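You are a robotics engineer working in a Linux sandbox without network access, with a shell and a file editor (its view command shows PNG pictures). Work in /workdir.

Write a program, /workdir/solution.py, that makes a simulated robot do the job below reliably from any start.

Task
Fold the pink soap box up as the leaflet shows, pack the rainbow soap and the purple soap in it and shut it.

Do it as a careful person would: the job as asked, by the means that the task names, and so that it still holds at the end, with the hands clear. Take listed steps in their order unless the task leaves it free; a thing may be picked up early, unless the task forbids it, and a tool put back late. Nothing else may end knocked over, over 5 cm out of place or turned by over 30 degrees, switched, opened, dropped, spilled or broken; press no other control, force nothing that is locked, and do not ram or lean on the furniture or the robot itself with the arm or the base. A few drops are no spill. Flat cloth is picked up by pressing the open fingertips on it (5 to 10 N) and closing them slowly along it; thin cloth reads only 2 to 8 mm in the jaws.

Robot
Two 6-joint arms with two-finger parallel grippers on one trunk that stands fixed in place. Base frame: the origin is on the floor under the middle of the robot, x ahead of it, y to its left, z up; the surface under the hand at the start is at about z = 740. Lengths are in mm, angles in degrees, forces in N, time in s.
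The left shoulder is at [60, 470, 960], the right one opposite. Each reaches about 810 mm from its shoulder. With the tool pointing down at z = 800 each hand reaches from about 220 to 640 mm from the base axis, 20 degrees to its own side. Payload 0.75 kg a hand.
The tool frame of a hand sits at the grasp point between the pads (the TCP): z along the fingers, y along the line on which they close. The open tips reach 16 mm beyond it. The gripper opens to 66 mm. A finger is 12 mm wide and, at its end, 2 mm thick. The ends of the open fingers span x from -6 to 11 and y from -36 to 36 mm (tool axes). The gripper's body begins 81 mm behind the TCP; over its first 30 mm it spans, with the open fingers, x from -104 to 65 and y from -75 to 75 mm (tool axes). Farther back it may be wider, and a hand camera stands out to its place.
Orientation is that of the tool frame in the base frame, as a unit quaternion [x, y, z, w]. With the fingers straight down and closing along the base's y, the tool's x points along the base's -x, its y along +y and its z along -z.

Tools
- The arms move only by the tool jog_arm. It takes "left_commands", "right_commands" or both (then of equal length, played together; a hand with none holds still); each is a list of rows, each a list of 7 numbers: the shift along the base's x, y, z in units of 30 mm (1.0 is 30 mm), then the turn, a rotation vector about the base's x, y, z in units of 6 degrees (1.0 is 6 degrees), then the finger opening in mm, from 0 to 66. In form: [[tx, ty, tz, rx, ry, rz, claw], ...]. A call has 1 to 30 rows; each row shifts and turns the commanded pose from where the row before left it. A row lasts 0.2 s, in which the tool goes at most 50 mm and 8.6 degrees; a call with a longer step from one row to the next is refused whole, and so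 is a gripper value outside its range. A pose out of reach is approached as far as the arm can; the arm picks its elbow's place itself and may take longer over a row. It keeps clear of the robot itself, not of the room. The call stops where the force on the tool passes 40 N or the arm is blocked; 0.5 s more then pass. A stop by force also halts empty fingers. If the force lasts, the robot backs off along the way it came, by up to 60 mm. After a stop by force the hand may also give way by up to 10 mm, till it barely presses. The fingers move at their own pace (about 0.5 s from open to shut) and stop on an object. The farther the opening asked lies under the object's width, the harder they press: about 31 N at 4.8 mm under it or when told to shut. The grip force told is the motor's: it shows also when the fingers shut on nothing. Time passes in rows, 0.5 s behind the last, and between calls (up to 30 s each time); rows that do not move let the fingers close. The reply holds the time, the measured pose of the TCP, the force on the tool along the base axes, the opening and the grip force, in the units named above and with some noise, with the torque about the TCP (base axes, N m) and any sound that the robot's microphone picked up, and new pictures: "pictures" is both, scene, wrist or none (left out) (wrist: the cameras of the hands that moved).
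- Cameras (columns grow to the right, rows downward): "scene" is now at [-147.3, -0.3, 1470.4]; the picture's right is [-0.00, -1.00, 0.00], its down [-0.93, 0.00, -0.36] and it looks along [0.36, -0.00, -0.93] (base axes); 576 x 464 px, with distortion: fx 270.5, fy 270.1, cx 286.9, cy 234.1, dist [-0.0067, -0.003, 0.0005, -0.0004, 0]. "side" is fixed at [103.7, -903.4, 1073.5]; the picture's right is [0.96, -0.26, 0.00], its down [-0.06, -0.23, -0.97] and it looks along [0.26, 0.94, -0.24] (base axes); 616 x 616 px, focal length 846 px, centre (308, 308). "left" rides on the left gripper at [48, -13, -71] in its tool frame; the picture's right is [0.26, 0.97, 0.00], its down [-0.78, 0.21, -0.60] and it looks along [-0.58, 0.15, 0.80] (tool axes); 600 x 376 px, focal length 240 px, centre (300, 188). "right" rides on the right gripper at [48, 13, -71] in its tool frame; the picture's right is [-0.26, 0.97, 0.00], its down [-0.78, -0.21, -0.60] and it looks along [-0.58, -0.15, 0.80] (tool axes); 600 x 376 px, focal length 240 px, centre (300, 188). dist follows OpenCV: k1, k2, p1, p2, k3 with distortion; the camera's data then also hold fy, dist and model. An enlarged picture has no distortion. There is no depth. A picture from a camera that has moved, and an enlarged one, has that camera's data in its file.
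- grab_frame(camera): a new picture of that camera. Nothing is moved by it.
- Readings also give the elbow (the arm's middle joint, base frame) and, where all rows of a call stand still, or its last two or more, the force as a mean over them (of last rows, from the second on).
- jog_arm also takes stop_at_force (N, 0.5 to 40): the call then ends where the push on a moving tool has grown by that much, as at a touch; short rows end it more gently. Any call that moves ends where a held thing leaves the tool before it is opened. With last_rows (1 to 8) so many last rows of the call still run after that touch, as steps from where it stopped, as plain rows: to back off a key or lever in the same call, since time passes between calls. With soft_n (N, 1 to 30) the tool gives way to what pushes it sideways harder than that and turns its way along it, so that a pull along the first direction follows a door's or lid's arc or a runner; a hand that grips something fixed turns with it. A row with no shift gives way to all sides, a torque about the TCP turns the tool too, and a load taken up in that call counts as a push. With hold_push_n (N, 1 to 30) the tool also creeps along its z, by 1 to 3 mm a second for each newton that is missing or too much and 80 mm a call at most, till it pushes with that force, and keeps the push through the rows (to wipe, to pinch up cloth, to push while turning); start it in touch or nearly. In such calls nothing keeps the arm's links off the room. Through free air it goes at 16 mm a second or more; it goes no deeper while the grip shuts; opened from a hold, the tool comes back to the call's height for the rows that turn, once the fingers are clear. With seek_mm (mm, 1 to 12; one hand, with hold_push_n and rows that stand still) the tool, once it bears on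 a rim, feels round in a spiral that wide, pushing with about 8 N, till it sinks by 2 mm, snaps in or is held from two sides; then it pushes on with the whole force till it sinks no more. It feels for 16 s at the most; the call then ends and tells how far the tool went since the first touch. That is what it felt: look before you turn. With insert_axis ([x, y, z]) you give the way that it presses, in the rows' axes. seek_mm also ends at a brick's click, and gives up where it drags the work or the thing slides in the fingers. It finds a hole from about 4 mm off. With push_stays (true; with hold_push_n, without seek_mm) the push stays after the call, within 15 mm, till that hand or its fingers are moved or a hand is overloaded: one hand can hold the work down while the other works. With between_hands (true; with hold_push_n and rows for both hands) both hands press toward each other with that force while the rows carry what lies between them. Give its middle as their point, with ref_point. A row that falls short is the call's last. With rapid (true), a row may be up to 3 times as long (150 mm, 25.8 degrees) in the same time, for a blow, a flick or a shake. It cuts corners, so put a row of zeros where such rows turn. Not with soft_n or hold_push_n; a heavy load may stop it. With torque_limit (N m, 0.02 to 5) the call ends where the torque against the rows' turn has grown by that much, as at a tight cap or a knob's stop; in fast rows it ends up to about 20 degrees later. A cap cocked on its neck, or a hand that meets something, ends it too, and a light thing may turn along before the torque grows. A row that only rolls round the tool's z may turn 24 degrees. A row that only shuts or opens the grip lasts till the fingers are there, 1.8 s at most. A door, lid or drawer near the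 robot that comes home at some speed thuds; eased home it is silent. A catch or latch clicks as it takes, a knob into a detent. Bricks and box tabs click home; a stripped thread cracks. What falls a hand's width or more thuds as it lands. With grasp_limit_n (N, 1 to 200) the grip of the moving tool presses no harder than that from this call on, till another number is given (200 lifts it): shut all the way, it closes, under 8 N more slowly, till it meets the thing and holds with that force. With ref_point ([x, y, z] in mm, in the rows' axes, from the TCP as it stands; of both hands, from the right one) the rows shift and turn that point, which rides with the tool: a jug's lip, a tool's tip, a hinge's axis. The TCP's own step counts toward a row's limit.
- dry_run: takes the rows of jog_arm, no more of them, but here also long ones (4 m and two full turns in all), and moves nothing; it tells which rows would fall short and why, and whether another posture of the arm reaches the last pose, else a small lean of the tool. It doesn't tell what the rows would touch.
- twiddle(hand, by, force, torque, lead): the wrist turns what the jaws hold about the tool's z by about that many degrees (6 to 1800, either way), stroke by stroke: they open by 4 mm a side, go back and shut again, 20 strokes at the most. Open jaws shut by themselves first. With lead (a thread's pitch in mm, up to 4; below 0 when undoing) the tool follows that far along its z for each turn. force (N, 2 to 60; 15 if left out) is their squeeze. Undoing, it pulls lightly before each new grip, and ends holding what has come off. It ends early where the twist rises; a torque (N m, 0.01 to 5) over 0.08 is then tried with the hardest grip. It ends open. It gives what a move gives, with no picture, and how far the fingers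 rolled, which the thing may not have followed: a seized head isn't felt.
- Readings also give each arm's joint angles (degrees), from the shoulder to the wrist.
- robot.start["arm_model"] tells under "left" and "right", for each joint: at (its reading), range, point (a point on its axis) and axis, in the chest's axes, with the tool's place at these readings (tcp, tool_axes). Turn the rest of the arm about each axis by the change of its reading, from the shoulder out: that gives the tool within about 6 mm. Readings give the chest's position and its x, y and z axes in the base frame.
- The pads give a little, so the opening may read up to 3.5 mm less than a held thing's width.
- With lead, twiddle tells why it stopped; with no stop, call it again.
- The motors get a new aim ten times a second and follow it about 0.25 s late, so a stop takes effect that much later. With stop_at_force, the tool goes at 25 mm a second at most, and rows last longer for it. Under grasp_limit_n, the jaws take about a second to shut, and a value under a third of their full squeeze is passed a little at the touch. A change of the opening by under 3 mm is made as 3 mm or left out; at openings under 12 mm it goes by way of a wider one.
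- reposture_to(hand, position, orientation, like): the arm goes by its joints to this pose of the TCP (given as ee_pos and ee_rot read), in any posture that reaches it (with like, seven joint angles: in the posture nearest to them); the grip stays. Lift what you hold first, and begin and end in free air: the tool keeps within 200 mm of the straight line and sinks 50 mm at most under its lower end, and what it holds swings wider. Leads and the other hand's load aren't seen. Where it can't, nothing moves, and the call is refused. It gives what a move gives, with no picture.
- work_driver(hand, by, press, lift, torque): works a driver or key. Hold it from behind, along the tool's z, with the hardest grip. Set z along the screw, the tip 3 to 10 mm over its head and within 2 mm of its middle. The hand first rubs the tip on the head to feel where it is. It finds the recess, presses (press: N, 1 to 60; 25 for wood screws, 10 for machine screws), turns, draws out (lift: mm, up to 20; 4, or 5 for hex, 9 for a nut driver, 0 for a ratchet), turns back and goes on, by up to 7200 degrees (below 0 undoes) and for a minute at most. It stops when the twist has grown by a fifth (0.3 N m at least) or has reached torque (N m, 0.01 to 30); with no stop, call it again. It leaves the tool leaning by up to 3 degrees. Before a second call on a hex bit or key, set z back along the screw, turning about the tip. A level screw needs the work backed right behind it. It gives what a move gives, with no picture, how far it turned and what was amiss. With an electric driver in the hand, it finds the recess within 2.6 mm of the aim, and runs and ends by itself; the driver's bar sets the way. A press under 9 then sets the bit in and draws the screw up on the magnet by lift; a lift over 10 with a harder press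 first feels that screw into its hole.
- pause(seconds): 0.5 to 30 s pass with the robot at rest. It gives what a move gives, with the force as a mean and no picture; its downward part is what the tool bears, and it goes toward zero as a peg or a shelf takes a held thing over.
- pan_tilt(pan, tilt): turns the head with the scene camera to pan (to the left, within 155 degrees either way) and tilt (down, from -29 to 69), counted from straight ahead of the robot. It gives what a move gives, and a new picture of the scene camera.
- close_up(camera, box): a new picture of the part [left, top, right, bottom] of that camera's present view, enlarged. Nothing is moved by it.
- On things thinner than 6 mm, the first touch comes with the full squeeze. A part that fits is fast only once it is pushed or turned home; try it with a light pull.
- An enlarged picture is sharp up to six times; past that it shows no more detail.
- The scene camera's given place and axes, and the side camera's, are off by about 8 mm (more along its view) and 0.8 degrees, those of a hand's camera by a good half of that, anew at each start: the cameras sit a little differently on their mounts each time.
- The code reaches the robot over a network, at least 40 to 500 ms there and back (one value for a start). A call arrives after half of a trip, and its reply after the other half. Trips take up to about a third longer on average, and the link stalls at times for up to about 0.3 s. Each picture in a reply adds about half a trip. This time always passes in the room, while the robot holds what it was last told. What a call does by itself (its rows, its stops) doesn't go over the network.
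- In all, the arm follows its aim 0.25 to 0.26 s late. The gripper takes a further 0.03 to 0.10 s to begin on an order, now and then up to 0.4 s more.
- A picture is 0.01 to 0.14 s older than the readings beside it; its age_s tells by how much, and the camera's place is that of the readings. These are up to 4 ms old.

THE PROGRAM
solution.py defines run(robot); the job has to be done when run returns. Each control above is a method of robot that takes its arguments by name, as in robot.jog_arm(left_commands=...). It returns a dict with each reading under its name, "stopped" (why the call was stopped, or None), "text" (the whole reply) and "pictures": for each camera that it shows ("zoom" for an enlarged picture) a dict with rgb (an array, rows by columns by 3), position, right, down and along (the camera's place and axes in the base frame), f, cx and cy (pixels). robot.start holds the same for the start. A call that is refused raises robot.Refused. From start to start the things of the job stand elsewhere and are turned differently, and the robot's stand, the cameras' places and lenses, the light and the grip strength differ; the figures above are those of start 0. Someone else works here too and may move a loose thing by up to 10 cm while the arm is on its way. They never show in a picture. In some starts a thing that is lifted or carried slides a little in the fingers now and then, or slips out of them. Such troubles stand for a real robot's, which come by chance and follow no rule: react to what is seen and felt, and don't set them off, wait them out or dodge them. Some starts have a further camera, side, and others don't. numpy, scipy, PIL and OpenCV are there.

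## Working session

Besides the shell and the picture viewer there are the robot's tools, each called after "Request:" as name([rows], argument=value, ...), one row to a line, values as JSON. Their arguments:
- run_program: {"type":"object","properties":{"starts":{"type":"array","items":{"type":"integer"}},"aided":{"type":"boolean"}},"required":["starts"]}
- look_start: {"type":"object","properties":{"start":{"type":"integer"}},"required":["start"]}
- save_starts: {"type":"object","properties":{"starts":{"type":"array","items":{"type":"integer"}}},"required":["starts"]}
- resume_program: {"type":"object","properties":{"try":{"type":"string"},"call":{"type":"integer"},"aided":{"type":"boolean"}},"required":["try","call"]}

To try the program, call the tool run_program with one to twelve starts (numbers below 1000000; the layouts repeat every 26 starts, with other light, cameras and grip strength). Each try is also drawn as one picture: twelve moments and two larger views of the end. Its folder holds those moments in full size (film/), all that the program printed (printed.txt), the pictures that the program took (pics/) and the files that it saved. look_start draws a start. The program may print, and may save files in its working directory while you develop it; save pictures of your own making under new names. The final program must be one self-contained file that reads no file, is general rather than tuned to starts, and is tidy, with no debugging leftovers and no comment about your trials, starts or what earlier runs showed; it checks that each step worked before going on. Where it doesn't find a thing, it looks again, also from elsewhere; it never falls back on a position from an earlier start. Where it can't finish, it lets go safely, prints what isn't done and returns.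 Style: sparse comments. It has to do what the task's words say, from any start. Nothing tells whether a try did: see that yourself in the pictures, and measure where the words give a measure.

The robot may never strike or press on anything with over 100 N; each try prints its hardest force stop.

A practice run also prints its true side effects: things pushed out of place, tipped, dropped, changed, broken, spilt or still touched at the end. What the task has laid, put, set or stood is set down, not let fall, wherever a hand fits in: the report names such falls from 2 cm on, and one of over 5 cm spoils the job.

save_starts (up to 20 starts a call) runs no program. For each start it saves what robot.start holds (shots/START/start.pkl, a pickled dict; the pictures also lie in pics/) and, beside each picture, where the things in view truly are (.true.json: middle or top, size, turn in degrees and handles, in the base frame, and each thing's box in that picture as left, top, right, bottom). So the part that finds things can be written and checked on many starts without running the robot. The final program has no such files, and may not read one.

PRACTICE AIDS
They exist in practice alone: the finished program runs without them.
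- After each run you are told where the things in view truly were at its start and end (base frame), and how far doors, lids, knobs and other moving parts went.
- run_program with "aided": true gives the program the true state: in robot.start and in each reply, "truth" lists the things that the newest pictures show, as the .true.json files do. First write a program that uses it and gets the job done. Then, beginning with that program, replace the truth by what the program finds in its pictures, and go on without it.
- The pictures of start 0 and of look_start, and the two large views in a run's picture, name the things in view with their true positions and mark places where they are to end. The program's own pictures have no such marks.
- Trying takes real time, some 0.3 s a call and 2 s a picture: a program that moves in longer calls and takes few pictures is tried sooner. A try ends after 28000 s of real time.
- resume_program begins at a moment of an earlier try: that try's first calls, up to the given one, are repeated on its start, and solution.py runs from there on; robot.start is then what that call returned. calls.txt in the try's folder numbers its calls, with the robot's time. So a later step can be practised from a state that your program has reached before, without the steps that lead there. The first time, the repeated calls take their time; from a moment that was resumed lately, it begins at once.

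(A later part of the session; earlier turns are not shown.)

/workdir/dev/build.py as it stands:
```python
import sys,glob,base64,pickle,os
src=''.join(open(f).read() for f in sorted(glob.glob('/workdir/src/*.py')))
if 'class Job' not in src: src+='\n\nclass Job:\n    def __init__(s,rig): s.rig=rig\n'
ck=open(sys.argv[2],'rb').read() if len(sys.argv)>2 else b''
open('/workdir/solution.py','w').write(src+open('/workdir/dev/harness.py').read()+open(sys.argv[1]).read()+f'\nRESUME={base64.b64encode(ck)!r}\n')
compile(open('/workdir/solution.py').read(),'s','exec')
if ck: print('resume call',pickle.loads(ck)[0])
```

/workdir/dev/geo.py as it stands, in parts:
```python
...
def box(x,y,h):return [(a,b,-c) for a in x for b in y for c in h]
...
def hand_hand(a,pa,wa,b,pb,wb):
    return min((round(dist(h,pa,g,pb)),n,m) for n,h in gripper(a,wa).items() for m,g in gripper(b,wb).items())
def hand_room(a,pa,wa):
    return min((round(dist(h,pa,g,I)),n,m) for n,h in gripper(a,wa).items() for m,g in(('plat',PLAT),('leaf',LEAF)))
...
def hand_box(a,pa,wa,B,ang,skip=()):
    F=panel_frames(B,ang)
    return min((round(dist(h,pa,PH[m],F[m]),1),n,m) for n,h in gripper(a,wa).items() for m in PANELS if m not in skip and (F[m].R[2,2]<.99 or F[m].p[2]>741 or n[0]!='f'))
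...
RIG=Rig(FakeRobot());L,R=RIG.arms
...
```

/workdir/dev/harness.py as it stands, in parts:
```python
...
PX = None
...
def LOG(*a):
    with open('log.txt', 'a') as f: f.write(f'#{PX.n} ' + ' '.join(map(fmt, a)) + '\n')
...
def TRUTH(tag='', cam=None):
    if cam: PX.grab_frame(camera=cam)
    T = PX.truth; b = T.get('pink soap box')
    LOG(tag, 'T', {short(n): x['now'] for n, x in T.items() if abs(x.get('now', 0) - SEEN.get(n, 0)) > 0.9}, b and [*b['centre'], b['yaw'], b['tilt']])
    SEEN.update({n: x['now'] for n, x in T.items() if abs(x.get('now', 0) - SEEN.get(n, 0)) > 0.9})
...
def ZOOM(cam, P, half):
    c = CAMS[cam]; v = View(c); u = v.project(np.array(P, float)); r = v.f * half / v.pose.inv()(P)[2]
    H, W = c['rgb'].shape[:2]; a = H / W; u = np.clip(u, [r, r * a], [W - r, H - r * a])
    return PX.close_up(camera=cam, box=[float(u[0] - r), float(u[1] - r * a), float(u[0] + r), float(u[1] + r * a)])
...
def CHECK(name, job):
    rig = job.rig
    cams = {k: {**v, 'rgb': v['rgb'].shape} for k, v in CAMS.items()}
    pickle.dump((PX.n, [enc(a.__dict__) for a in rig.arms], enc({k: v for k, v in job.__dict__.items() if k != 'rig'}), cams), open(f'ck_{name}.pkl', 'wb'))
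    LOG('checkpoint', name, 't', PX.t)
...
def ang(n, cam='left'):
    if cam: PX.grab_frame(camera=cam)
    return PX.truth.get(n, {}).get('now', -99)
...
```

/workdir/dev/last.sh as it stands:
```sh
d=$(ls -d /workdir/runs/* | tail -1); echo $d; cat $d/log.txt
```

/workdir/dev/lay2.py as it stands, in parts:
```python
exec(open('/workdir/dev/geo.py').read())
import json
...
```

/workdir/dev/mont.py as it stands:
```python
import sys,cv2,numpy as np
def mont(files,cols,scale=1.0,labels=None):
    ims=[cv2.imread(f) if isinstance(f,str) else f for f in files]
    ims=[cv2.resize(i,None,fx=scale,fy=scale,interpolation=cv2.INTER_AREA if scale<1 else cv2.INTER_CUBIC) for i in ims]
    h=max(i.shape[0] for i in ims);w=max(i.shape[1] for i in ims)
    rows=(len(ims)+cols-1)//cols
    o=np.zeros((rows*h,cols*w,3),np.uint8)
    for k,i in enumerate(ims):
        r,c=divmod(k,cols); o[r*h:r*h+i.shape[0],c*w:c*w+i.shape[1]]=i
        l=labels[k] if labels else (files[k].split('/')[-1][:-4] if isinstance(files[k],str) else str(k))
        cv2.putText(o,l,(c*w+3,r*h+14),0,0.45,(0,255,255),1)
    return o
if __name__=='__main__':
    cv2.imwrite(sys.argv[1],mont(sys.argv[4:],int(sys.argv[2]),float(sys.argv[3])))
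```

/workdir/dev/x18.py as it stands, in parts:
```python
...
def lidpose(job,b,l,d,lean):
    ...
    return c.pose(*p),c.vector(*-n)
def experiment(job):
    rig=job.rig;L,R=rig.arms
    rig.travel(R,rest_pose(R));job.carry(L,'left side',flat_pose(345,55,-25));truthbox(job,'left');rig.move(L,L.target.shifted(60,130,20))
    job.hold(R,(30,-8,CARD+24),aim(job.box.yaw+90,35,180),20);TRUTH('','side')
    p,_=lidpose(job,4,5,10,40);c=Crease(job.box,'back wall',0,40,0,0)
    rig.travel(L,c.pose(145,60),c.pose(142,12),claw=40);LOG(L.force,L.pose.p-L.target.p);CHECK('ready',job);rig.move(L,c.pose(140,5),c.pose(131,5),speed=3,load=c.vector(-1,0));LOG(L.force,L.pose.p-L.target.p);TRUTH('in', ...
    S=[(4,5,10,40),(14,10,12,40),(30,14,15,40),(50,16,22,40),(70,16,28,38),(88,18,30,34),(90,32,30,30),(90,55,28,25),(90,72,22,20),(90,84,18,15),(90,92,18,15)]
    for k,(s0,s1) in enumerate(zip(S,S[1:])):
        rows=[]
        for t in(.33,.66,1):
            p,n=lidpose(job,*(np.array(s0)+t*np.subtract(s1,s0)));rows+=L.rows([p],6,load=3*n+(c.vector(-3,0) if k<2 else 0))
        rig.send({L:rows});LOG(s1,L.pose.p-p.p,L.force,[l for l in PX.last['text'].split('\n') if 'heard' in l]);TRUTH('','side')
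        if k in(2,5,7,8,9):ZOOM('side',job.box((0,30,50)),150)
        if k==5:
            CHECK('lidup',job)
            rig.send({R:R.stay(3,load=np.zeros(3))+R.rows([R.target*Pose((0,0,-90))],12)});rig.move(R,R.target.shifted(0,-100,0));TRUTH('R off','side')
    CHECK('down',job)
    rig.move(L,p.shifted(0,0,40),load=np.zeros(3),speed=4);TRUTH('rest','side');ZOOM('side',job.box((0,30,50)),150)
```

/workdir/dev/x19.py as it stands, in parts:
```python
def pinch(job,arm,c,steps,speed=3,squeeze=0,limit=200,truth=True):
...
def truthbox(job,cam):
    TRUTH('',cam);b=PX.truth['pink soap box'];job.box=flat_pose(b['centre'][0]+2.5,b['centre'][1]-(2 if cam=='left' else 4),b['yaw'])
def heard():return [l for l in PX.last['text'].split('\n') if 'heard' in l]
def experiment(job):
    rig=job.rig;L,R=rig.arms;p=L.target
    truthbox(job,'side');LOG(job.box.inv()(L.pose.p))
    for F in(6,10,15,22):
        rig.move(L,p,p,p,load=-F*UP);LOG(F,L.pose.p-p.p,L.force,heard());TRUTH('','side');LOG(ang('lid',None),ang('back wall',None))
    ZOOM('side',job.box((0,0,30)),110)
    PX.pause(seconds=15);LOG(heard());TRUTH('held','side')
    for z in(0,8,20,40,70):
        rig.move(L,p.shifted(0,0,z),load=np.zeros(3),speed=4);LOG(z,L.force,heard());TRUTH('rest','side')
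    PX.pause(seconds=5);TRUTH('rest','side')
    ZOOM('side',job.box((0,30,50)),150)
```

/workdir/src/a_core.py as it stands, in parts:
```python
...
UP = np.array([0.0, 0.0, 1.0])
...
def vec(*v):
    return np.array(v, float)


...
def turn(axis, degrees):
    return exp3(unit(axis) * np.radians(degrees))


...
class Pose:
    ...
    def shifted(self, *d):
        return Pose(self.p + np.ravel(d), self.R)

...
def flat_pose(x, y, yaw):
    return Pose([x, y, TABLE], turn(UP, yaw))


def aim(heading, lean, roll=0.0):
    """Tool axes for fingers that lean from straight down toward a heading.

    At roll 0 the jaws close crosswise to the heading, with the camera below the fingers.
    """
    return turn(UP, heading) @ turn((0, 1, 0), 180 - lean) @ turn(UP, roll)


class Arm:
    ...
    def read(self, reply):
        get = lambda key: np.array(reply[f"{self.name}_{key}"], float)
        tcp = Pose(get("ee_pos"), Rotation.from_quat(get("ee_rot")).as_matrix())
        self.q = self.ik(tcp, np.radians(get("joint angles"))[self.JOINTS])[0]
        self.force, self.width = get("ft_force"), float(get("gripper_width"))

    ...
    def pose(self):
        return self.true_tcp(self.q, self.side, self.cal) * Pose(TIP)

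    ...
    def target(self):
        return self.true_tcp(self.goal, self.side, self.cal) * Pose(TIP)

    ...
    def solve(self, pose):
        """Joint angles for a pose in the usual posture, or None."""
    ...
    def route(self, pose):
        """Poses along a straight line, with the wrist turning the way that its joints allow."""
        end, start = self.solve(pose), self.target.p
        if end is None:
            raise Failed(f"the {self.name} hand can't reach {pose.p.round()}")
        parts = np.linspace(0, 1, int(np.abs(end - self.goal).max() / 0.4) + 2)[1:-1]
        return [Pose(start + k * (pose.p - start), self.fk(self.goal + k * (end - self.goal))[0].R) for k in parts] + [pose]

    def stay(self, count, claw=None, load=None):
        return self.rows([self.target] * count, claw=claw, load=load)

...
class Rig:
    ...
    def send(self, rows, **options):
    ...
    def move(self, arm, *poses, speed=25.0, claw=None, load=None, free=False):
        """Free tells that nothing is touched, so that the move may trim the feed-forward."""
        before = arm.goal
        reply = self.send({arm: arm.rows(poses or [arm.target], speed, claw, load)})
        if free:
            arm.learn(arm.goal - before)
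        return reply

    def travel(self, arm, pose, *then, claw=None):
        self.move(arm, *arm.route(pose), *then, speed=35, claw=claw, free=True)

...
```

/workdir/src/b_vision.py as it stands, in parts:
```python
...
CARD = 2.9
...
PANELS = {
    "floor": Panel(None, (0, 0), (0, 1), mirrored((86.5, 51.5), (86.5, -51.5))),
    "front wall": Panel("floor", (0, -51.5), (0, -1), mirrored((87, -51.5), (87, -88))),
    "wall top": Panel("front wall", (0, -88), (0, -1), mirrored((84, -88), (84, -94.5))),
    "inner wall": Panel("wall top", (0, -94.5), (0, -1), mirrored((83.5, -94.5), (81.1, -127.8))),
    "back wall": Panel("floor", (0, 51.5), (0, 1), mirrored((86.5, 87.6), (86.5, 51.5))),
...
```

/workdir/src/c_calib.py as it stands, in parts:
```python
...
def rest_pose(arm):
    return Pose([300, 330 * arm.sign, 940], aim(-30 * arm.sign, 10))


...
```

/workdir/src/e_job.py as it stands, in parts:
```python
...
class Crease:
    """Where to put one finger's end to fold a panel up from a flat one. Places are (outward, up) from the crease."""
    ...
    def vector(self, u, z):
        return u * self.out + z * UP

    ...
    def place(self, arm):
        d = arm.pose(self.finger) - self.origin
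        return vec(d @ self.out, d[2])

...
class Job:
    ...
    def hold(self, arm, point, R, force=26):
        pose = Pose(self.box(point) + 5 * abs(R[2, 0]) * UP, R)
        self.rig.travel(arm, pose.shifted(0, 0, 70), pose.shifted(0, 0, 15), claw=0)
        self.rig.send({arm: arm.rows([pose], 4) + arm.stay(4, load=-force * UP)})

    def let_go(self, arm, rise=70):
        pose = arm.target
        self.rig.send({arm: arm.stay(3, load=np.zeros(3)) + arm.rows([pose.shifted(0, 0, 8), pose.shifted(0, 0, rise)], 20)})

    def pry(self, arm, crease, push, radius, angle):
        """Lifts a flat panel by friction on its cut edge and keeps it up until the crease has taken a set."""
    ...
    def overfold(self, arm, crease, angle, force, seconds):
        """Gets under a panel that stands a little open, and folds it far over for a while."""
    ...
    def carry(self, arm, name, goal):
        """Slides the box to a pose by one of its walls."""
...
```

```bash
cd /workdir; sh dev/last.sh; d=$(ls -d runs/* | tail -1); python3 dev/mont.py dev/m.png 3 0.9 $d/pics/*zoom*.png 2>&1 | tail -1
```

```text
/workdir/runs/050_start9
#436  T {LID:91.8 WT:79.8 LF:99.4 IW:98.9 FW:89.2 BW:90.7 RLW:99.6 LLW:95.4 LS:88.9 LBE:89.9 RS:88.9 RBE:89.9} [339.0 40.0 741.0 -24.0 0]
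#436 [-1.8 -8.8 38.7]
#437 6 [ 0.9  0.7 -1.7] [ 1.9 -0.8 10.2] []
#438  T {LID:93.7} [339.0 40.0 741.0 -24.0 0]
#438 93.7 90.7
#439 10 [ 0.9  0.8 -1.8] [ 2.4 -1.1 15.4] []
#440  T {} [338.0 40.0 741.0 -24.0 0]
#440 93.7 90.7
#441 15 [ 0.9  0.8 -1.9] [ 3.6 -4.4 17.9] []
#442  T {} [338.0 40.0 741.0 -23.0 0]
#442 93.8 90.7
#443 22 [ 0.9  0.9 -2.1] [ 4.4 -4.1 25.4] []
#444  T {LF:100.4} [338.0 40.0 741.0 -23.0 0]
#444 93.8 90.7
#446 []
#447 held T {LF:108.9} [338.0 41.0 741.0 -23.0 0]
#448 0 [-3.3  7.2  3.7] []
#449 rest T {LF:108.0} [338.0 41.0 741.0 -23.0 0]
#450 8 [-0.8  2.2 -3.2] []
#451 rest T {LID:84.4 LF:99.5 BW:87.9} [338.0 41.0 741.0 -23.0 0]
#452 20 [ 0.4  0.6 -3.5] []
#453 rest T {LID:80.0 BW:83.2 RBE:88.9 LBE:88.9} [338.0 41.0 741.0 -23.0 0]
#454 40 [-0.9  1.7 -3.9] []
#455 rest T {LID:72.3 BW:79.0} [338.0 41.0 741.0 -23.0 0]
#456 70 [-0.5  0.5 -3.3] []
#457 rest T {LID:56.4 BW:52.4 LBE:86.2 RBE:86.1} [338.0 41.0 741.0 -23.0 0]
#459 rest T {} [338.0 41.0 741.0 -23.0 0]
```

```bash
cd /workdir; python3 - <<'E'
s=open('dev/x18.py').read();s=s[:s.index('def experiment')]
s+='''
def heard():return [l for l in PX.last['text'].split('\\n') if 'heard' in l]
def unflap(job,goal):
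    rig=job.rig;L,R=rig.arms
    c=Crease(job.box,'lid flap',0,0,-90,50)
    P=lambda u,z:c.pose(u+50,z)
    rig.move(L,L.target.shifted(0,0,60),load=np.zeros(3));rig.travel(L,P(-22,70),P(-22,36),claw=50)
    for u in(3,7,10,13,16,19):
        rig.move(L,P(-10,33),P(-2,25),P(u,20),speed=5,load=c.vector(8,-2));PX.pause(seconds=1);a=ang('lid flap','side')
        rig.move(L,P(-2,27),P(-16,36),speed=6,load=np.zeros(3));b=ang('lid flap','side');LOG(u,a,b)
        if b<goal:break
    rig.move(L,L.target.shifted(0,0,40))
def close(job,S,off):
    rig=job.rig;L,R=rig.arms;c=Crease(job.box,'back wall',0,40,0,0)
    rig.travel(L,c.pose(150,70),c.pose(142,12),claw=40);rig.move(L,c.pose(140,5),c.pose(131,5),speed=3,load=c.vector(-1,0));TRUTH('in','side')
    for k,(s0,s1) in enumerate(zip(S,S[1:])):
        rows=[]
        for t in(.33,.66,1):
            p,n=lidpose(job,*(np.array(s0)+t*np.subtract(s1,s0)));rows+=L.rows([p],6,load=3*n+(c.vector(-3,0) if k<2 else 0))
        rig.send({L:rows});LOG(s1,L.pose.p-p.p,L.force,heard())
        if k>3:TRUTH('','side')
        if k==off:
            CHECK('lidup',job)
            rig.send({R:R.stay(3,load=np.zeros(3))+R.rows([R.target*Pose((0,0,-90))],12)});rig.move(R,R.target.shifted(0,-100,0));TRUTH('R off','side')
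    CHECK('down',job);ZOOM('side',job.box((0,0,30)),110)
    for F in(8,14):
        rig.move(L,p,p,p,load=-F*UP);LOG(F,L.pose.p-p.p,L.force,heard());TRUTH('','side')
    PX.pause(seconds=6)
    for z in(8,70):
        rig.move(L,p.shifted(0,0,z),load=np.zeros(3),speed=4);LOG(z,L.force,heard());TRUTH('rest','side')
    ZOOM('side',job.box((0,30,50)),150)
'''
open('dev/lid.py','w').write(s)
open('dev/x20.py','w').write(s+'''
def experiment(job):
    unflap(job,92);CHECK('unflapped',job)
    close(job,[(4,5,10,40),(14,10,12,40),(30,14,15,40),(50,16,22,40),(68,18,28,38),(78,26,30,34),(80,42,30,30),(80,60,30,25),(79,74,30,20),(81,82,30,17),(86,86,30,15),(90,91,30,15)],5)
''')
E
python3 dev/build.py dev/x20.py runs/049_start9/ck_ready.pkl
```

```text
resume call 405
```

Request:
resume_program(try="049_start9", call=405, aided=true)

```text
start 9: the program ran to its end; ended at 753 s after 43 calls; force stops 0; side effects: soap box flap is still touched; picture: runs/051_start9/film.png
truly, at the start (base frame, mm): pink soap box middle [322.0, 53.0, 741.0], turned -87.0 degrees; rainbow soap middle [406.0, -261.0, 758.0], turned -165.0 degrees; pink soap box inside top [323.0, 53.0, 743.0], turned -87.0 degrees; purple soap middle [424.0, -355.0, 758.0], turned -172.0 degrees; soap board middle [415.0, -308.0, 743.0], turned -169.0 degrees; pink soap box right front ear middle [256.0, -54.0, 741.0], turned to 0.0 degrees (shut 90.0, open 0.0); pink soap box front wall middle [252.0, 50.0, 741.0], turned to -0.0 degrees (shut 90.0, open 0.0); pink soap box right side middle [326.0, -52.0, 741.0], turned to 0.0 degrees (shut 90.0, open 0.0); pink soap box wall top middle [231.0, 49.0, 741.0], turned to -0.0 degrees (shut 90.0, open 0.0); pink soap box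 inner wall middle [210.0, 48.0, 741.0], turned to -0.0 degrees (shut 90.0, open 0.0); pink soap box right back ear middle [395.0, -48.0, 741.0], turned to 0.0 degrees (shut 90.0, open 0.0); pink soap box back wall middle [391.0, 56.0, 741.0], turned to -0.0 degrees (shut 90.0, open 0.0); pink soap box left front ear middle [247.0, 154.0, 741.0], turned to 0.0 degrees (shut 90.0, open 0.0); pink soap box left side middle [317.0, 158.0, 741.0], turned to 0.0 degrees (shut 90.0, open 0.0); pink soap box right lid wing middle [462.0, -36.0, 741.0], turned to 0.0 degrees (shut 90.0, open 0.0); pink soap box lid middle [456.0, 59.0, 741.0], turned to -0.0 degrees (shut 90.0, open 0.0)
truly, at the end (base frame, mm): pink soap box middle [342.0, 42.0, 741.0], turned -24.0 degrees; rainbow soap middle [307.0, 61.0, 755.0], turned 157.0 degrees; pink soap box inside top [342.0, 43.0, 743.0], turned -24.0 degrees; purple soap middle [371.0, 36.0, 755.0], turned 157.0 degrees; pink soap box lid flap middle [339.0, 35.0, 849.0], turned to 38.8 degrees (shut 90.0, open 0.0); pink soap box lid middle [356.0, 74.0, 810.0], turned to 62.7 degrees (shut 90.0, open 0.0); pink soap box wall top middle [322.0, -3.0, 778.0], turned to 79.9 degrees (shut 90.0, open 0.0); pink soap box left lid wing middle [277.0, 96.0, 804.0], turned to 95.3 degrees (shut 90.0, open 0.0); pink soap box right lid wing middle [425.0, 32.0, 804.0], turned to 99.6 degrees (shut 90.0, open 0.0); pink soap box inner wall middle [324.0, 1.0, 761.0], turned to 98.8 degrees (shut 90.0, open 0.0); pink soap box front wall middle [321.0, -6.0, 760.0], turned to 89.2 degrees (shut 90.0, open 0.0); pink soap box back wall middle [365.0, 96.0, 758.0], turned to 67.2 degrees (shut 90.0, open 0.0); pink soap box left back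 ear middle [300.0, 113.0, 760.0], turned to 87.0 degrees (shut 90.0, open 0.0); pink soap box left side middle [262.0, 76.0, 760.0], turned to 88.5 degrees (shut 90.0, open 0.0); pink soap box right back ear middle [422.0, 60.0, 760.0], turned to 87.0 degrees (shut 90.0, open 0.0); pink soap box right side middle [421.0, 7.0, 760.0], turned to 88.5 degrees (shut 90.0, open 0.0)
truly, parts that move: pink soap box right front ear turns from 90 (shut) to 0 (open) degrees: 0 at the start, 0 to 89.4 on the way, 89.4 at the end; pink soap box front wall turns from 90 (shut) to 0 (open) degrees: -0 at the start, -0 to 89.5 on the way, 89.2 at the end; pink soap box right side turns from 90 (shut) to 0 (open) degrees: 0 at the start, 0 to 88.5 on the way, 88.5 at the end; pink soap box wall top turns from 90 (shut) to 0 (open) degrees: -0 at the start, -0 to 79.9 on the way, 79.9 at the end; pink soap box inner wall turns from 90 (shut) to 0 (open) degrees: -0 at the start, -0 to 98.9 on the way, 98.8 at the end; pink soap box right back ear turns from 90 (shut) to 0 (open) degrees: 0 at the start, 0 to 90.2 on the way, 87 at the end; pink soap box back wall turns from 90 (shut) to 0 (open) degrees: -0 at the start, -0 to 90.8 on the way, 67.2 at the end; pink soap box left front ear turns from 90 (shut) to 0 (open) degrees: 0 at the start, 0 to 89.4 on the way, 89.4 at the end
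```

```bash
cd /workdir; sh dev/last.sh; d=$(ls -d runs/* | tail -1); python3 dev/mont.py dev/m.png 3 0.9 $d/pics/*zoom*.png 2>&1 | tail -1
```

```text
/workdir/runs/051_start9
#412 3 43.0 72.8
#413 checkpoint unflapped t 705.7
#416 in T {LF:76.3 WT:79.8 IW:98.9 FW:89.2 LID:4.6 RS:87.9 RBE:85.6 RLW:99.6 LLW:95.4 BW:3.2 LBE:85.7 LS:87.9} [345.0 57.0 741.0 -24.0 0]
#417 [14 10 12 40] [1.8 1.  4.4] [ 7.5  4.1 -3.3] []
#418 [30 14 15 40] [-0.5 -2.6  4.2] [ 6.5  1.6 -1. ] []
#419 [50 16 22 40] [-0.8 -1.6  1. ] [-0.4  2.6 -3.7] []
#420 [68 18 28 38] [-1.4 -1.3  1. ] [-0.1  1.3 -3. ] []
#421 [78 26 30 34] [-2.2 -0.7 -0.4] [-5.1  5.9  2.2] []
#422  T {LID:44.2 LF:79.4 RBE:86.7 BW:66.5 LBE:86.7} [345.0 57.0 741.0 -24.0 0]
#423 [80 42 30 30] [-1.6 -1.1 -0.2] [-5.2  5.6  2.4] []
#424  T {RBE:88.3 BW:79.6 LBE:88.3} [345.0 57.0 741.0 -24.0 0]
#424 checkpoint lidup t 725.7
#427 R off T {LID:41.8 BW:81.5} [345.0 56.0 741.0 -24.0 0]
#428 [80 60 30 25] [-1.5  0.  -0.9] [-5.5  5.1  3.5] []
#429  T {LID:46.6 BW:90.7 LBE:90.1 RBE:90.1} [345.0 56.0 741.0 -24.0 0]
#430 [79 74 30 20] [-1.4 -0.8 -0.9] [-5.1  6.1  3.6] []
#431  T {LID:60.0} [345.0 56.0 741.0 -24.0 0]
#432 [81 82 30 17] [ 0.1  2.5 -2.8] [-3.5  6.9  1.3] []
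#433  T {LID:69.6} [342.0 49.0 741.0 -24.0 0]
#434 [86 86 30 15] [1.5 2.4 2.5] [-4.5  9.1  9.6] []
#435  T {LID:74.5 LF:70.8} [341.0 46.0 741.0 -24.0 0]
#436 [90 91 30 15] [3.  1.  5.5] [-4.7  9.2 12.5] []
#437  T {LID:83.0 LF:40.9} [342.0 42.0 741.0 -24.0 0]
#437 checkpoint down t 737.9
#439 8 [3.  0.3 3.6] [-3.8  5.6 14.6] []
#440  T {LID:85.0 LF:25.6} [343.0 41.0 741.0 -24.0 0]
#441 14 [ 3.  -0.   2.4] [ 0.1  2.5 18.8] []
#442  T {LID:86.2 LF:13.7} [343.0 41.0 741.0 -24.0 0]
#444 8 [ 0.3  0.7 -3. ] []
#445 rest T {LID:78.4 LF:37.7 BW:89.7} [342.0 42.0 741.0 -24.0 0]
#446 70 [-1.4  1.3 -3. ] []
#447 rest T {LF:38.8 LID:62.8 BW:67.2 LBE:87.0 RBE:87.0} [342.0 42.0 741.0 -24.0 0]
```

```bash
cd /workdir; python3 - <<'E'
s=open('dev/lid.py').read();s=s[:s.index('def close')]
s+='''
def horn(job,w=15,back=0):
    R=aim(job.box.yaw+90,35,ROLL);return Pose(job.box((0,-46.8,30.5)),R)*Pose((0,0,-back))
def push(job,S,verbose=True,extra=0):
    rig=job.rig;L,R=rig.arms;c=Crease(job.box,'back wall',0,40,0,0)
    for k,(s0,s1) in enumerate(zip(S,S[1:])):
        rows=[]
        for t in(.33,.66,1):
            p,n=lidpose(job,*(np.array(s0)+t*np.subtract(s1,s0)));rows+=L.rows([p],6,load=(3+extra)*n+(c.vector(-3,0) if s1[0]<35 else 0))
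        rig.send({L:rows})
        if verbose:LOG(s1,L.pose.p-p.p,L.force,heard());TRUTH('','side')
    return p
def raise_lid(job):
    rig=job.rig;L,R=rig.arms;c=Crease(job.box,'back wall',0,40,0,0)
    rig.travel(L,c.pose(150,70),c.pose(142,12),claw=40);rig.move(L,c.pose(140,5),c.pose(131,5),speed=3,load=c.vector(-1,0));TRUTH('in','side')
    push(job,[(4,5,10,40),(14,10,12,40),(30,14,15,40),(50,16,22,40),(70,16,28,38),(88,18,30,34),(90,28,30,32)],False);TRUTH('up','side')
    rig.send({R:R.stay(3,load=np.zeros(3))+R.rows([R.target.shifted(0,0,8),horn(job,back=30)],8)})
    rig.send({R:R.stay(1,claw=28)+R.rows([horn(job)],5)+R.stay(2,claw=15)});LOG('horn',R.width,R.force,R.pose.p-R.target.p);TRUTH('','side')
    CHECK('horn',job)
def shut(job):
    rig=job.rig;L,R=rig.arms
    p=push(job,[(90,28,30,32),(90,55,30,28),(90,66,30,26),(90,72,30,25),(90,77,30,25),(90,82,30,25)]);ZOOM('side',job.box((0,0,30)),110)
    rig.send({R:R.stay(1,claw=20)+R.rows([horn(job,back=20),horn(job,back=90)],6)});LOG(heard());TRUTH('R off','side')
    p=push(job,[(90,82,30,25),(90,87,30,22),(90,92,30,20)])
    CHECK('down',job);ZOOM('side',job.box((0,0,30)),110)
    for F in(8,14):
        rig.move(L,p,p,p,load=-F*UP);LOG(F,L.pose.p-p.p,L.force,heard());TRUTH('','side')
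    PX.pause(seconds=6)
    for z in(8,90):
        rig.move(L,p.shifted(0,0,z),load=np.zeros(3),speed=6);LOG(z,L.force,heard());TRUTH('rest','side')
    ZOOM('side',job.box((0,30,50)),150)
ROLL=90
'''
open('dev/lid.py','w').write(s)
open('dev/x20.py','w').write(s+'''
def experiment(job):
    rig=job.rig;L,R=rig.arms;rig.move(L,L.target.shifted(20,50,0))
    job.let_go(R);job.hold(R,(25,-14,CARD+24),aim(job.box.yaw+90,32,ROLL),20)
    raise_lid(job);shut(job)
''')
exec(open('/workdir/dev/geo.py').read());exec(open('/workdir/dev/lid.py').read())
job=Job(RIG);job.box=flat_pose(345,55,-25);A={n:88 for n in PANELS if 'side' in n or 'ear' in n};A.update({'front wall':89,'wall top':80,'inner wall':99,'lid flap':85,'left lid wing':96,'right lid wing':99})
for ROLL in(90,-90):
  h=Pose(job.box((25,-14,CARD+25)),aim(65,32,ROLL));print(np.degrees(R.solve(h)),hand_room('right',h,0),hand_room('right',horn(job),15),hand_room('right',horn(job,back=90),15))
  for s,h,w in [((90,28,30,32),h,0),((90,28,30,32),horn(job,back=30),28),((90,66,30,26),horn(job),15),((90,82,30,25),horn(job),15),((90,82,30,25),horn(job,back=30),15)]:
    p,_=lidpose(job,*s);A.update({'back wall':s[0],'lid':s[1]})
    print(s,hand_hand('left',p,40,'right',h,w),hand_box('right',h,w,job.box,A))
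E
python3 dev/build.py dev/x20.py runs/051_start9/ck_unflapped.pkl
```

```text
[57.2 41.5 88.8 13.3 18.3 70.7] (80, 'rail', 'plat') (51, 'rail', 'plat') (56, 'rail', 'plat')
(90, 28, 30, 32) (17, 'f1', 'rail') (np.float64(4.1), 'f-1', 'wall top')
(90, 28, 30, 32) (58, 'brk', 'rail') (np.float64(19.5), 'f-1', 'wall top')
(90, 66, 30, 26) (19, 'f-1', 'rail') (np.float64(-3.6), 'f1', 'lid flap')
(90, 82, 30, 25) (14, 'brk', 'rail') (np.float64(-1.3), 'f1', 'lid flap')
(90, 82, 30, 25) (-3, 'brk', 'rail') (np.float64(15.2), 'f-1', 'wall top')
[  57.9   41.4   89.    12.1   18.1 -107.6] (37, 'brk', 'plat') (16, 'brk', 'plat') (51, 'rail', 'plat')
(90, 28, 30, 32) (17, 'f1', 'rail') (np.float64(4.1), 'f1', 'wall top')
(90, 28, 30, 32) (58, 'brk', 'rail') (np.float64(19.5), 'f-1', 'wall top')
(90, 66, 30, 26) (19, 'f-1', 'rail') (np.float64(-3.6), 'f-1', 'lid flap')
(90, 82, 30, 25) (14, 'brk', 'rail') (np.float64(-1.3), 'f-1', 'lid flap')
(90, 82, 30, 25) (-3, 'brk', 'rail') (np.float64(15.2), 'f1', 'wall top')
resume call 413
```

```bash
cd /workdir; python3 - <<'E'
for f in('dev/lid.py','dev/x20.py'):
    s=open(f).read()
    s=s.replace("[horn(job,back=20),horn(job,back=90)]","[horn(job,back=12),horn(job,back=12).shifted(job.box.R@vec(0,-80,15))]").replace("(90,66,30,26),(90,72,30,25),(90,77,30,25),(90,82,30,25)]","(90,66,30,29),(90,72,30,29),(90,77,30,29),(90,82,30,29)]").replace("[(90,82,30,25),(90,87","[(90,82,30,29),(90,87").replace("(90,55,30,28)","(90,55,30,30)")
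    open(f,'w').write(s)
E
python3 dev/build.py dev/x20.py runs/051_start9/ck_unflapped.pkl
```

```text
resume call 413
```

Request:
resume_program(try="051_start9", call=413, aided=true)

```text
start 9: the program ran to its end; ended at 772 s after 45 calls; force stops 0; side effects: none; picture: runs/052_start9/film.png
truly, at the start (base frame, mm): pink soap box middle [322.0, 53.0, 741.0], turned -87.0 degrees; rainbow soap middle [406.0, -261.0, 758.0], turned -165.0 degrees; pink soap box inside top [323.0, 53.0, 743.0], turned -87.0 degrees; purple soap middle [424.0, -355.0, 758.0], turned -172.0 degrees; soap board middle [415.0, -308.0, 743.0], turned -169.0 degrees; pink soap box right front ear middle [256.0, -54.0, 741.0], turned to 0.0 degrees (shut 90.0, open 0.0); pink soap box front wall middle [252.0, 50.0, 741.0], turned to -0.0 degrees (shut 90.0, open 0.0); pink soap box right side middle [326.0, -52.0, 741.0], turned to 0.0 degrees (shut 90.0, open 0.0); pink soap box wall top middle [231.0, 49.0, 741.0], turned to -0.0 degrees (shut 90.0, open 0.0); pink soap box inner wall middle [210.0, 48.0, 741.0], turned to -0.0 degrees (shut 90.0, open 0.0); pink soap box right back ear middle [395.0, -48.0, 741.0], turned to 0.0 degrees (shut 90.0, open 0.0); pink soap box back wall middle [391.0, 56.0, 741.0], turned to -0.0 degrees (shut 90.0, open 0.0); pink soap box left front ear middle [247.0, 154.0, 741.0], turned to 0.0 degrees (shut 90.0, open 0.0); pink soap box left side middle [317.0, 158.0, 741.0], turned to 0.0 degrees (shut 90.0, open 0.0); pink soap box right lid wing middle [462.0, -36.0, 741.0], turned to 0.0 degrees (shut 90.0, open 0.0); pink soap box lid middle [456.0, 59.0, 741.0], turned to -0.0 degrees (shut 90.0,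 open 0.0)
truly, at the end (base frame, mm): pink soap box middle [348.0, 60.0, 741.0], turned -23.0 degrees; rainbow soap middle [313.0, 79.0, 755.0], turned 156.0 degrees; pink soap box inside top [349.0, 61.0, 743.0], turned -23.0 degrees; purple soap middle [377.0, 54.0, 755.0], turned 157.0 degrees; pink soap box lid flap middle [361.0, 90.0, 854.0], turned to 91.7 degrees (shut 90.0, open 0.0); pink soap box wall top middle [329.0, 15.0, 778.0], turned to 79.9 degrees (shut 90.0, open 0.0); pink soap box lid middle [372.0, 115.0, 814.0], turned to 55.5 degrees (shut 90.0, open 0.0); pink soap box front wall middle [328.0, 12.0, 760.0], turned to 89.2 degrees (shut 90.0, open 0.0); pink soap box inner wall middle [330.0, 18.0, 761.0], turned to 98.8 degrees (shut 90.0, open 0.0); pink soap box left lid wing middle [293.0, 135.0, 813.0], turned to 95.3 degrees (shut 90.0, open 0.0); pink soap box right lid wing middle [440.0, 71.0, 813.0], turned to 99.6 degrees (shut 90.0, open 0.0); pink soap box left front ear middle [270.0, 41.0, 759.0], turned to 89.4 degrees (shut 90.0, open 0.0); pink soap box left side middle [269.0, 94.0, 760.0], turned to 89.6 degrees (shut 90.0, open 0.0); pink soap box back wall middle [373.0, 117.0, 756.0], turned to 51.9 degrees (shut 90.0, open 0.0); pink soap box left back ear middle [307.0, 131.0, 759.0], turned to 86.2 degrees (shut 90.0, open 0.0); pink soap box right side middle [428.0, 25.0, 760.0], turned to 89.6 degrees (shut 90.0, open 0.0)
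truly, parts that move: pink soap box right front ear turns from 90 (shut) to 0 (open) degrees: 0 at the start, 0 to 0 on the way, 0 at the end; pink soap box front wall turns from 90 (shut) to 0 (open) degrees: -0 at the start, -0 to 89.3 on the way, 89.2 at the end; pink soap box right side turns from 90 (shut) to 0 (open) degrees: 0 at the start, 0 to 89.6 on the way, 89.6 at the end; pink soap box wall top turns from 90 (shut) to 0 (open) degrees: -0 at the start, -0 to 79.9 on the way, 79.9 at the end; pink soap box inner wall turns from 90 (shut) to 0 (open) degrees: -0 at the start, -0 to 98.9 on the way, 98.8 at the end; pink soap box right back ear turns from 90 (shut) to 0 (open) degrees: 0 at the start, 0 to 92.5 on the way, 92.5 at the end; pink soap box back wall turns from 90 (shut) to 0 (open) degrees: -0 at the start, -0 to 90.9 on the way, 51.9 at the end; pink soap box left front ear turns from 90 (shut) to 0 (open) degrees: 0 at the start, 0 to 89.5 on the way, 89.4 at the end
```

```bash
cd /workdir; sh dev/last.sh; d=$(ls -d runs/* | tail -1); python3 dev/mont.py dev/m.png 3 0.8 $d/pics/*zoom*.png 2>&1 | tail -1
```

```text
/workdir/runs/052_start9
#420 in T {LF:80.7 WT:79.8 IW:98.9 FW:89.2 LID:5.5 RS:87.9 RBE:85.6 LLW:95.4 LFE:89.4 RLW:99.6 BW:3.2 LS:87.9} [345.0 57.0 741.0 -24.0 0]
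#427 up T {LID:45.2 BW:80.0 RBE:88.3 LBE:88.3} [345.0 57.0 741.0 -24.0 0]
#429 horn 15.4 [-2.8 -4.8  3.3] [ 1.5  1.7 -0. ]
#430  T {LID:40.9 BW:86.2} [347.0 62.0 741.0 -24.0 0]
#430 checkpoint horn t 742.5
#431 [90 55 30 30] [-1.7  1.2 -0.4] [-5.1  7.7  5.6] []
#432  T {LID:56.4 BW:90.7 LBE:90.1 RBE:90.1} [347.0 62.0 741.0 -24.0 0]
#433 [90 66 30 29] [ 4.4  6.2 -2.1] [-2.8 10.5  5.8] []
#434  T {LF:99.5 LID:65.3 LBE:92.5 RBE:92.5} [349.0 60.0 741.0 -24.0 0]
#435 [90 72 30 29] [ 2.4  3.7 -1.2] [-1.7  7.9  3.9] []
#436  T {LF:105.2 LID:71.7} [349.0 60.0 741.0 -23.0 0]
#437 [90 77 30 29] [ 0.9  2.  -1.9] [-4.3  6.6  3.8] []
#438  T {LF:108.6 LID:77.7} [349.0 60.0 741.0 -23.0 0]
#439 [90 82 30 29] [ 1.   2.4 -1.1] [-3.8  7.5  6.4] []
#440  T {LF:111.6 LID:81.8} [349.0 60.0 741.0 -23.0 0]
#442 []
#443 R off T {LID:83.6 LF:94.5 LBE:91.5} [348.0 60.0 741.0 -23.0 0]
#444 [90 87 30 22] [-0.1  0.9 -1.7] [-4.1  4.5  3.5] []
#445  T {LID:88.4 LF:92.0 BW:89.6 LBE:90.6} [348.0 60.0 741.0 -23.0 0]
#446 [90 92 30 20] [-1.   1.2  0.1] [-4.7  4.9  4.3] []
#447  T {LID:91.3 LS:88.9 RS:88.9} [348.0 60.0 741.0 -23.0 0]
#447 checkpoint down t 757.5
#449 8 [-1.1  1.3 -3.4] [-2.3  3.3  6.2] []
#450  T {LID:93.8} [348.0 60.0 741.0 -23.0 0]
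#451 14 [-1.   1.2 -3.6] [-1.4  2.1 12.8] []
#452  T {LBE:91.6} [348.0 60.0 741.0 -23.0 0]
#454 8 [ 0.5  1.1 -2.6] []
#455 rest T {LID:85.5 BW:87.6 LBE:89.3} [348.0 60.0 741.0 -23.0 0]
#456 90 [ 0.9 -1.2 -3.6] []
#457 rest T {LID:55.5 BW:51.9 LBE:86.2} [348.0 60.0 741.0 -23.0 0]
```

View /workdir/dev/m.png

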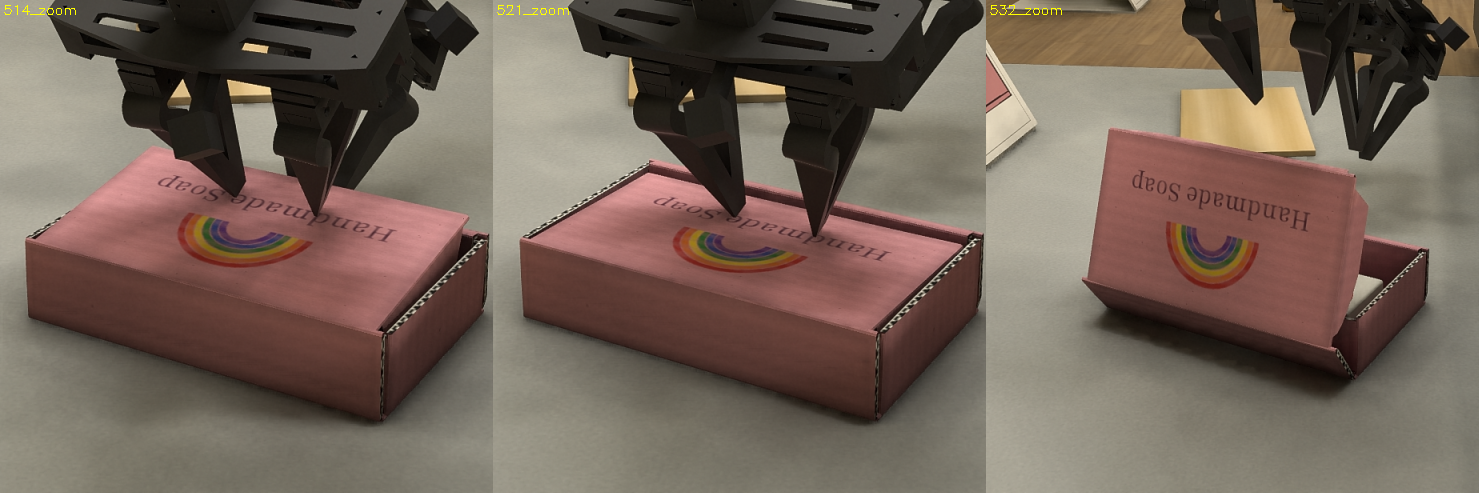

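```bash
cd /workdir; python3 - <<'E'
s=open('dev/lid.py').read()
s+='''
def flap(job):
    rig=job.rig;L,R=rig.arms;TRUTH('','left')
    c=Crease(job.box,'lid flap',-20,12,-90,40)
    S=[0,(38,3,-18,28,0,0),(14,3,-42,28,-3,0),(14,7,-42,18,-8,-1),(15,12,-40,8,-8,-5),(13,14,-38,3,-8,-14),(6,18,-38,3,-6,-18),(1.5,20,-38,3,-4,-18)]
    S[0]=(*c.place(L),*(c.place(L)+(-39,8)),0,0)
    for k in range(len(S)-1):pinch(job,L,c,S[k:k+2],4,truth=k>3)
    PX.pause(seconds=4);TRUTH('held','left')
    rig.move(L,L.target.shifted(0,0,15),L.target.shifted(0,0,80),load=np.zeros(3),speed=10,claw=40);TRUTH('rest','left')
def wing(job,hand,B,spot,R_hold,roll,angle):
    rig=job.rig;L,R=rig.arms
    job.carry(L,'left side',B);truthbox(job,'left');rig.move(L,L.target.shifted(0,100,10))
    C=lambda w=40:Crease(job.box,f"{hand} lid wing",4,12,roll,w)
    rig.travel(L,C().pose(45,60),claw=40);job.hold(R,spot,R_hold);truthbox(job,'left')
    job.pry(L,C(),15,28,45);L.claw=22;job.overfold(L,C(22),angle,4,4);TRUTH('rest','left')
    assert ang(f'{hand} lid wing',None)>70
    rig.move(L,L.target.shifted(0,60,40));job.let_go(R);rig.travel(R,rest_pose(R));truthbox(job,'left')
def soaps(job):
    rig=job.rig;L,R=rig.arms
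    rig.travel(L,rest_pose(L));TRUTH('','side');T=dict(PX.truth)
    for name,x in(('rainbow soap',-33),('purple soap',37)):
        t=T[name];soap=Pose((t['centre'][0]+2.6,t['centre'][1]-5,770),turn(UP,t['yaw']+180))
        grip=Pose((0,0,-12),aim(0,18))
        a=soap*grip;b=job.box*Pose((x,0,CARD+24))*grip
        rig.travel(R,a.shifted(0,0,70),a.shifted(0,0,25),claw=66)
        rig.send({R:R.rows([a],5)+R.stay(4,claw=0)},grasp_limit_n=200)
        rig.move(R,a.shifted(0,0,60),speed=15)
        rig.move(R,*R.route(b.shifted(0,0,60)),speed=25)
        rig.move(R,b.shifted(0,0,10),b.shifted(0,0,0),speed=6)
        rig.send({R:R.stay(2,claw=57)+R.rows([b.shifted(0,0,60)],10)})
'''
open('dev/lid.py','w').write(s)
open('dev/x21.py','w').write(s+'''
def experiment(job):
    rig=job.rig;L,R=rig.arms
    flap(job);rig.move(L,L.target.shifted(0,60,30));job.let_go(R);rig.travel(R,rest_pose(R));truthbox(job,'left');CHECK('flap',job)
    wing(job,'left',flat_pose(285,55,-85),(38,135,CARD),aim(90,30),-90,140)
    wing(job,'right',flat_pose(435,60,50),(-38,135,CARD),aim(55,30),-90,140)
    job.carry(L,'left side',flat_pose(322,34,0));truthbox(job,'left');rig.move(L,L.target.shifted(0,150,40));CHECK('wings',job)
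    soaps(job);rig.travel(R,rest_pose(R));job.carry(L,'left side',flat_pose(345,55,-25));truthbox(job,'left');rig.move(L,L.target.shifted(60,130,20))
    job.hold(R,(25,-14,CARD+24),aim(job.box.yaw+90,32,ROLL),20);CHECK('ready',job)
    raise_lid(job);shut(job)
''')
E
sed -i "/LOG(\"in\", crease/d; /LOG(\"  up\"/d; /TRUTH(\"pry\"/d" src/e_job.py
python3 dev/build.py dev/x21.py runs/036_start9/ck_lidup.pkl
```

```text
resume call 264
```

Request:
resume_program(try="036_start9", call=264, aided=true)

```text
start 9: the program ran to its end; ended at 702 s after 131 calls; force stops 1, the hardest at 40 N; side effects: soap box front is still touched; soap box lid is still touched; picture: runs/053_start9/film.png
truly, at the start (base frame, mm): pink soap box middle [322.0, 53.0, 741.0], turned -87.0 degrees; rainbow soap middle [406.0, -261.0, 758.0], turned -165.0 degrees; pink soap box inside top [323.0, 53.0, 743.0], turned -87.0 degrees; purple soap middle [424.0, -355.0, 758.0], turned -172.0 degrees; soap board middle [415.0, -308.0, 743.0], turned -169.0 degrees; pink soap box right front ear middle [256.0, -54.0, 741.0], turned to 0.0 degrees (shut 90.0, open 0.0); pink soap box front wall middle [252.0, 50.0, 741.0], turned to -0.0 degrees (shut 90.0, open 0.0); pink soap box right side middle [326.0, -52.0, 741.0], turned to 0.0 degrees (shut 90.0, open 0.0); pink soap box wall top middle [231.0, 49.0, 741.0], turned to -0.0 degrees (shut 90.0, open 0.0); pink soap box inner wall middle [210.0, 48.0, 741.0], turned to -0.0 degrees (shut 90.0, open 0.0); pink soap box right back ear middle [395.0, -48.0, 741.0], turned to 0.0 degrees (shut 90.0, open 0.0); pink soap box back wall middle [391.0, 56.0, 741.0], turned to -0.0 degrees (shut 90.0, open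 0.0); pink soap box left front ear middle [247.0, 154.0, 741.0], turned to 0.0 degrees (shut 90.0, open 0.0); pink soap box left side middle [317.0, 158.0, 741.0], turned to 0.0 degrees (shut 90.0, open 0.0); pink soap box right lid wing middle [462.0, -36.0, 741.0], turned to 0.0 degrees (shut 90.0, open 0.0); pink soap box lid middle [456.0, 59.0, 741.0], turned to -0.0 degrees (shut 90.0, open 0.0)
truly, at the end (base frame, mm): pink soap box middle [352.0, 60.0, 741.0], turned -24.0 degrees; rainbow soap middle [319.0, 76.0, 755.0], turned 155.0 degrees; pink soap box inside top [353.0, 61.0, 743.0], turned -24.0 degrees; purple soap middle [379.0, 52.0, 755.0], turned 156.0 degrees; pink soap box wall top middle [332.0, 16.0, 778.0], turned to 79.8 degrees (shut 90.0, open 0.0); pink soap box front wall middle [331.0, 13.0, 760.0], turned to 90.2 degrees (shut 90.0, open 0.0); pink soap box inner wall middle [334.0, 19.0, 761.0], turned to 98.9 degrees (shut 90.0, open 0.0); pink soap box lid middle [358.0, 73.0, 808.0], turned to 47.8 degrees (shut 90.0, open 0.0); pink soap box lid flap middle [338.0, 30.0, 832.0], turned to 63.0 degrees (shut 90.0, open 0.0); pink soap box left front ear middle [273.0, 43.0, 760.0], turned to 90.9 degrees (shut 90.0, open 0.0); pink soap box back wall middle [373.0, 106.0, 760.0], turned to 91.8 degrees (shut 90.0, open 0.0); pink soap box left lid wing middle [276.0, 100.0, 800.0], turned to 72.5 degrees (shut 90.0, open 0.0); pink soap box right lid wing middle [432.0, 29.0, 800.0], turned to 73.1 degrees (shut 90.0, open 0.0); pink soap box right side middle [431.0, 24.0, 760.0], turned to 87.5 degrees (shut 90.0, open 0.0); pink soap box left back ear middle [307.0, 125.0, 760.0], turned to 110.1 degrees (shut 90.0, open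 0.0); pink soap box right back ear middle [431.0, 69.0, 760.0], turned to 110.1 degrees (shut 90.0, open 0.0)
truly, parts that move: pink soap box right front ear turns from 90 (shut) to 0 (open) degrees: 0 at the start, -0.3 to 147.3 on the way, 90.9 at the end; pink soap box front wall turns from 90 (shut) to 0 (open) degrees: -0 at the start, -0.2 to 91.5 on the way, 90.2 at the end; pink soap box right side turns from 90 (shut) to 0 (open) degrees: 0 at the start, -0.1 to 134.2 on the way, 87.5 at the end; pink soap box wall top turns from 90 (shut) to 0 (open) degrees: -0 at the start, -0 to 98.4 on the way, 79.8 at the end; pink soap box inner wall turns from 90 (shut) to 0 (open) degrees: -0 at the start, -1.1 to 108.2 on the way, 98.9 at the end; pink soap box right back ear turns from 90 (shut) to 0 (open) degrees: 0 at the start, -0.3 to 145.8 on the way, 110.1 at the end; pink soap box back wall turns from 90 (shut) to 0 (open) degrees: -0 at the start, -0.1 to 91.8 on the way, 91.8 at the end; pink soap box left front ear turns from 90 (shut) to 0 (open) degrees: 0 at the start, -5.5 to 145.6 on the way, 90.9 at the end
EXC
```

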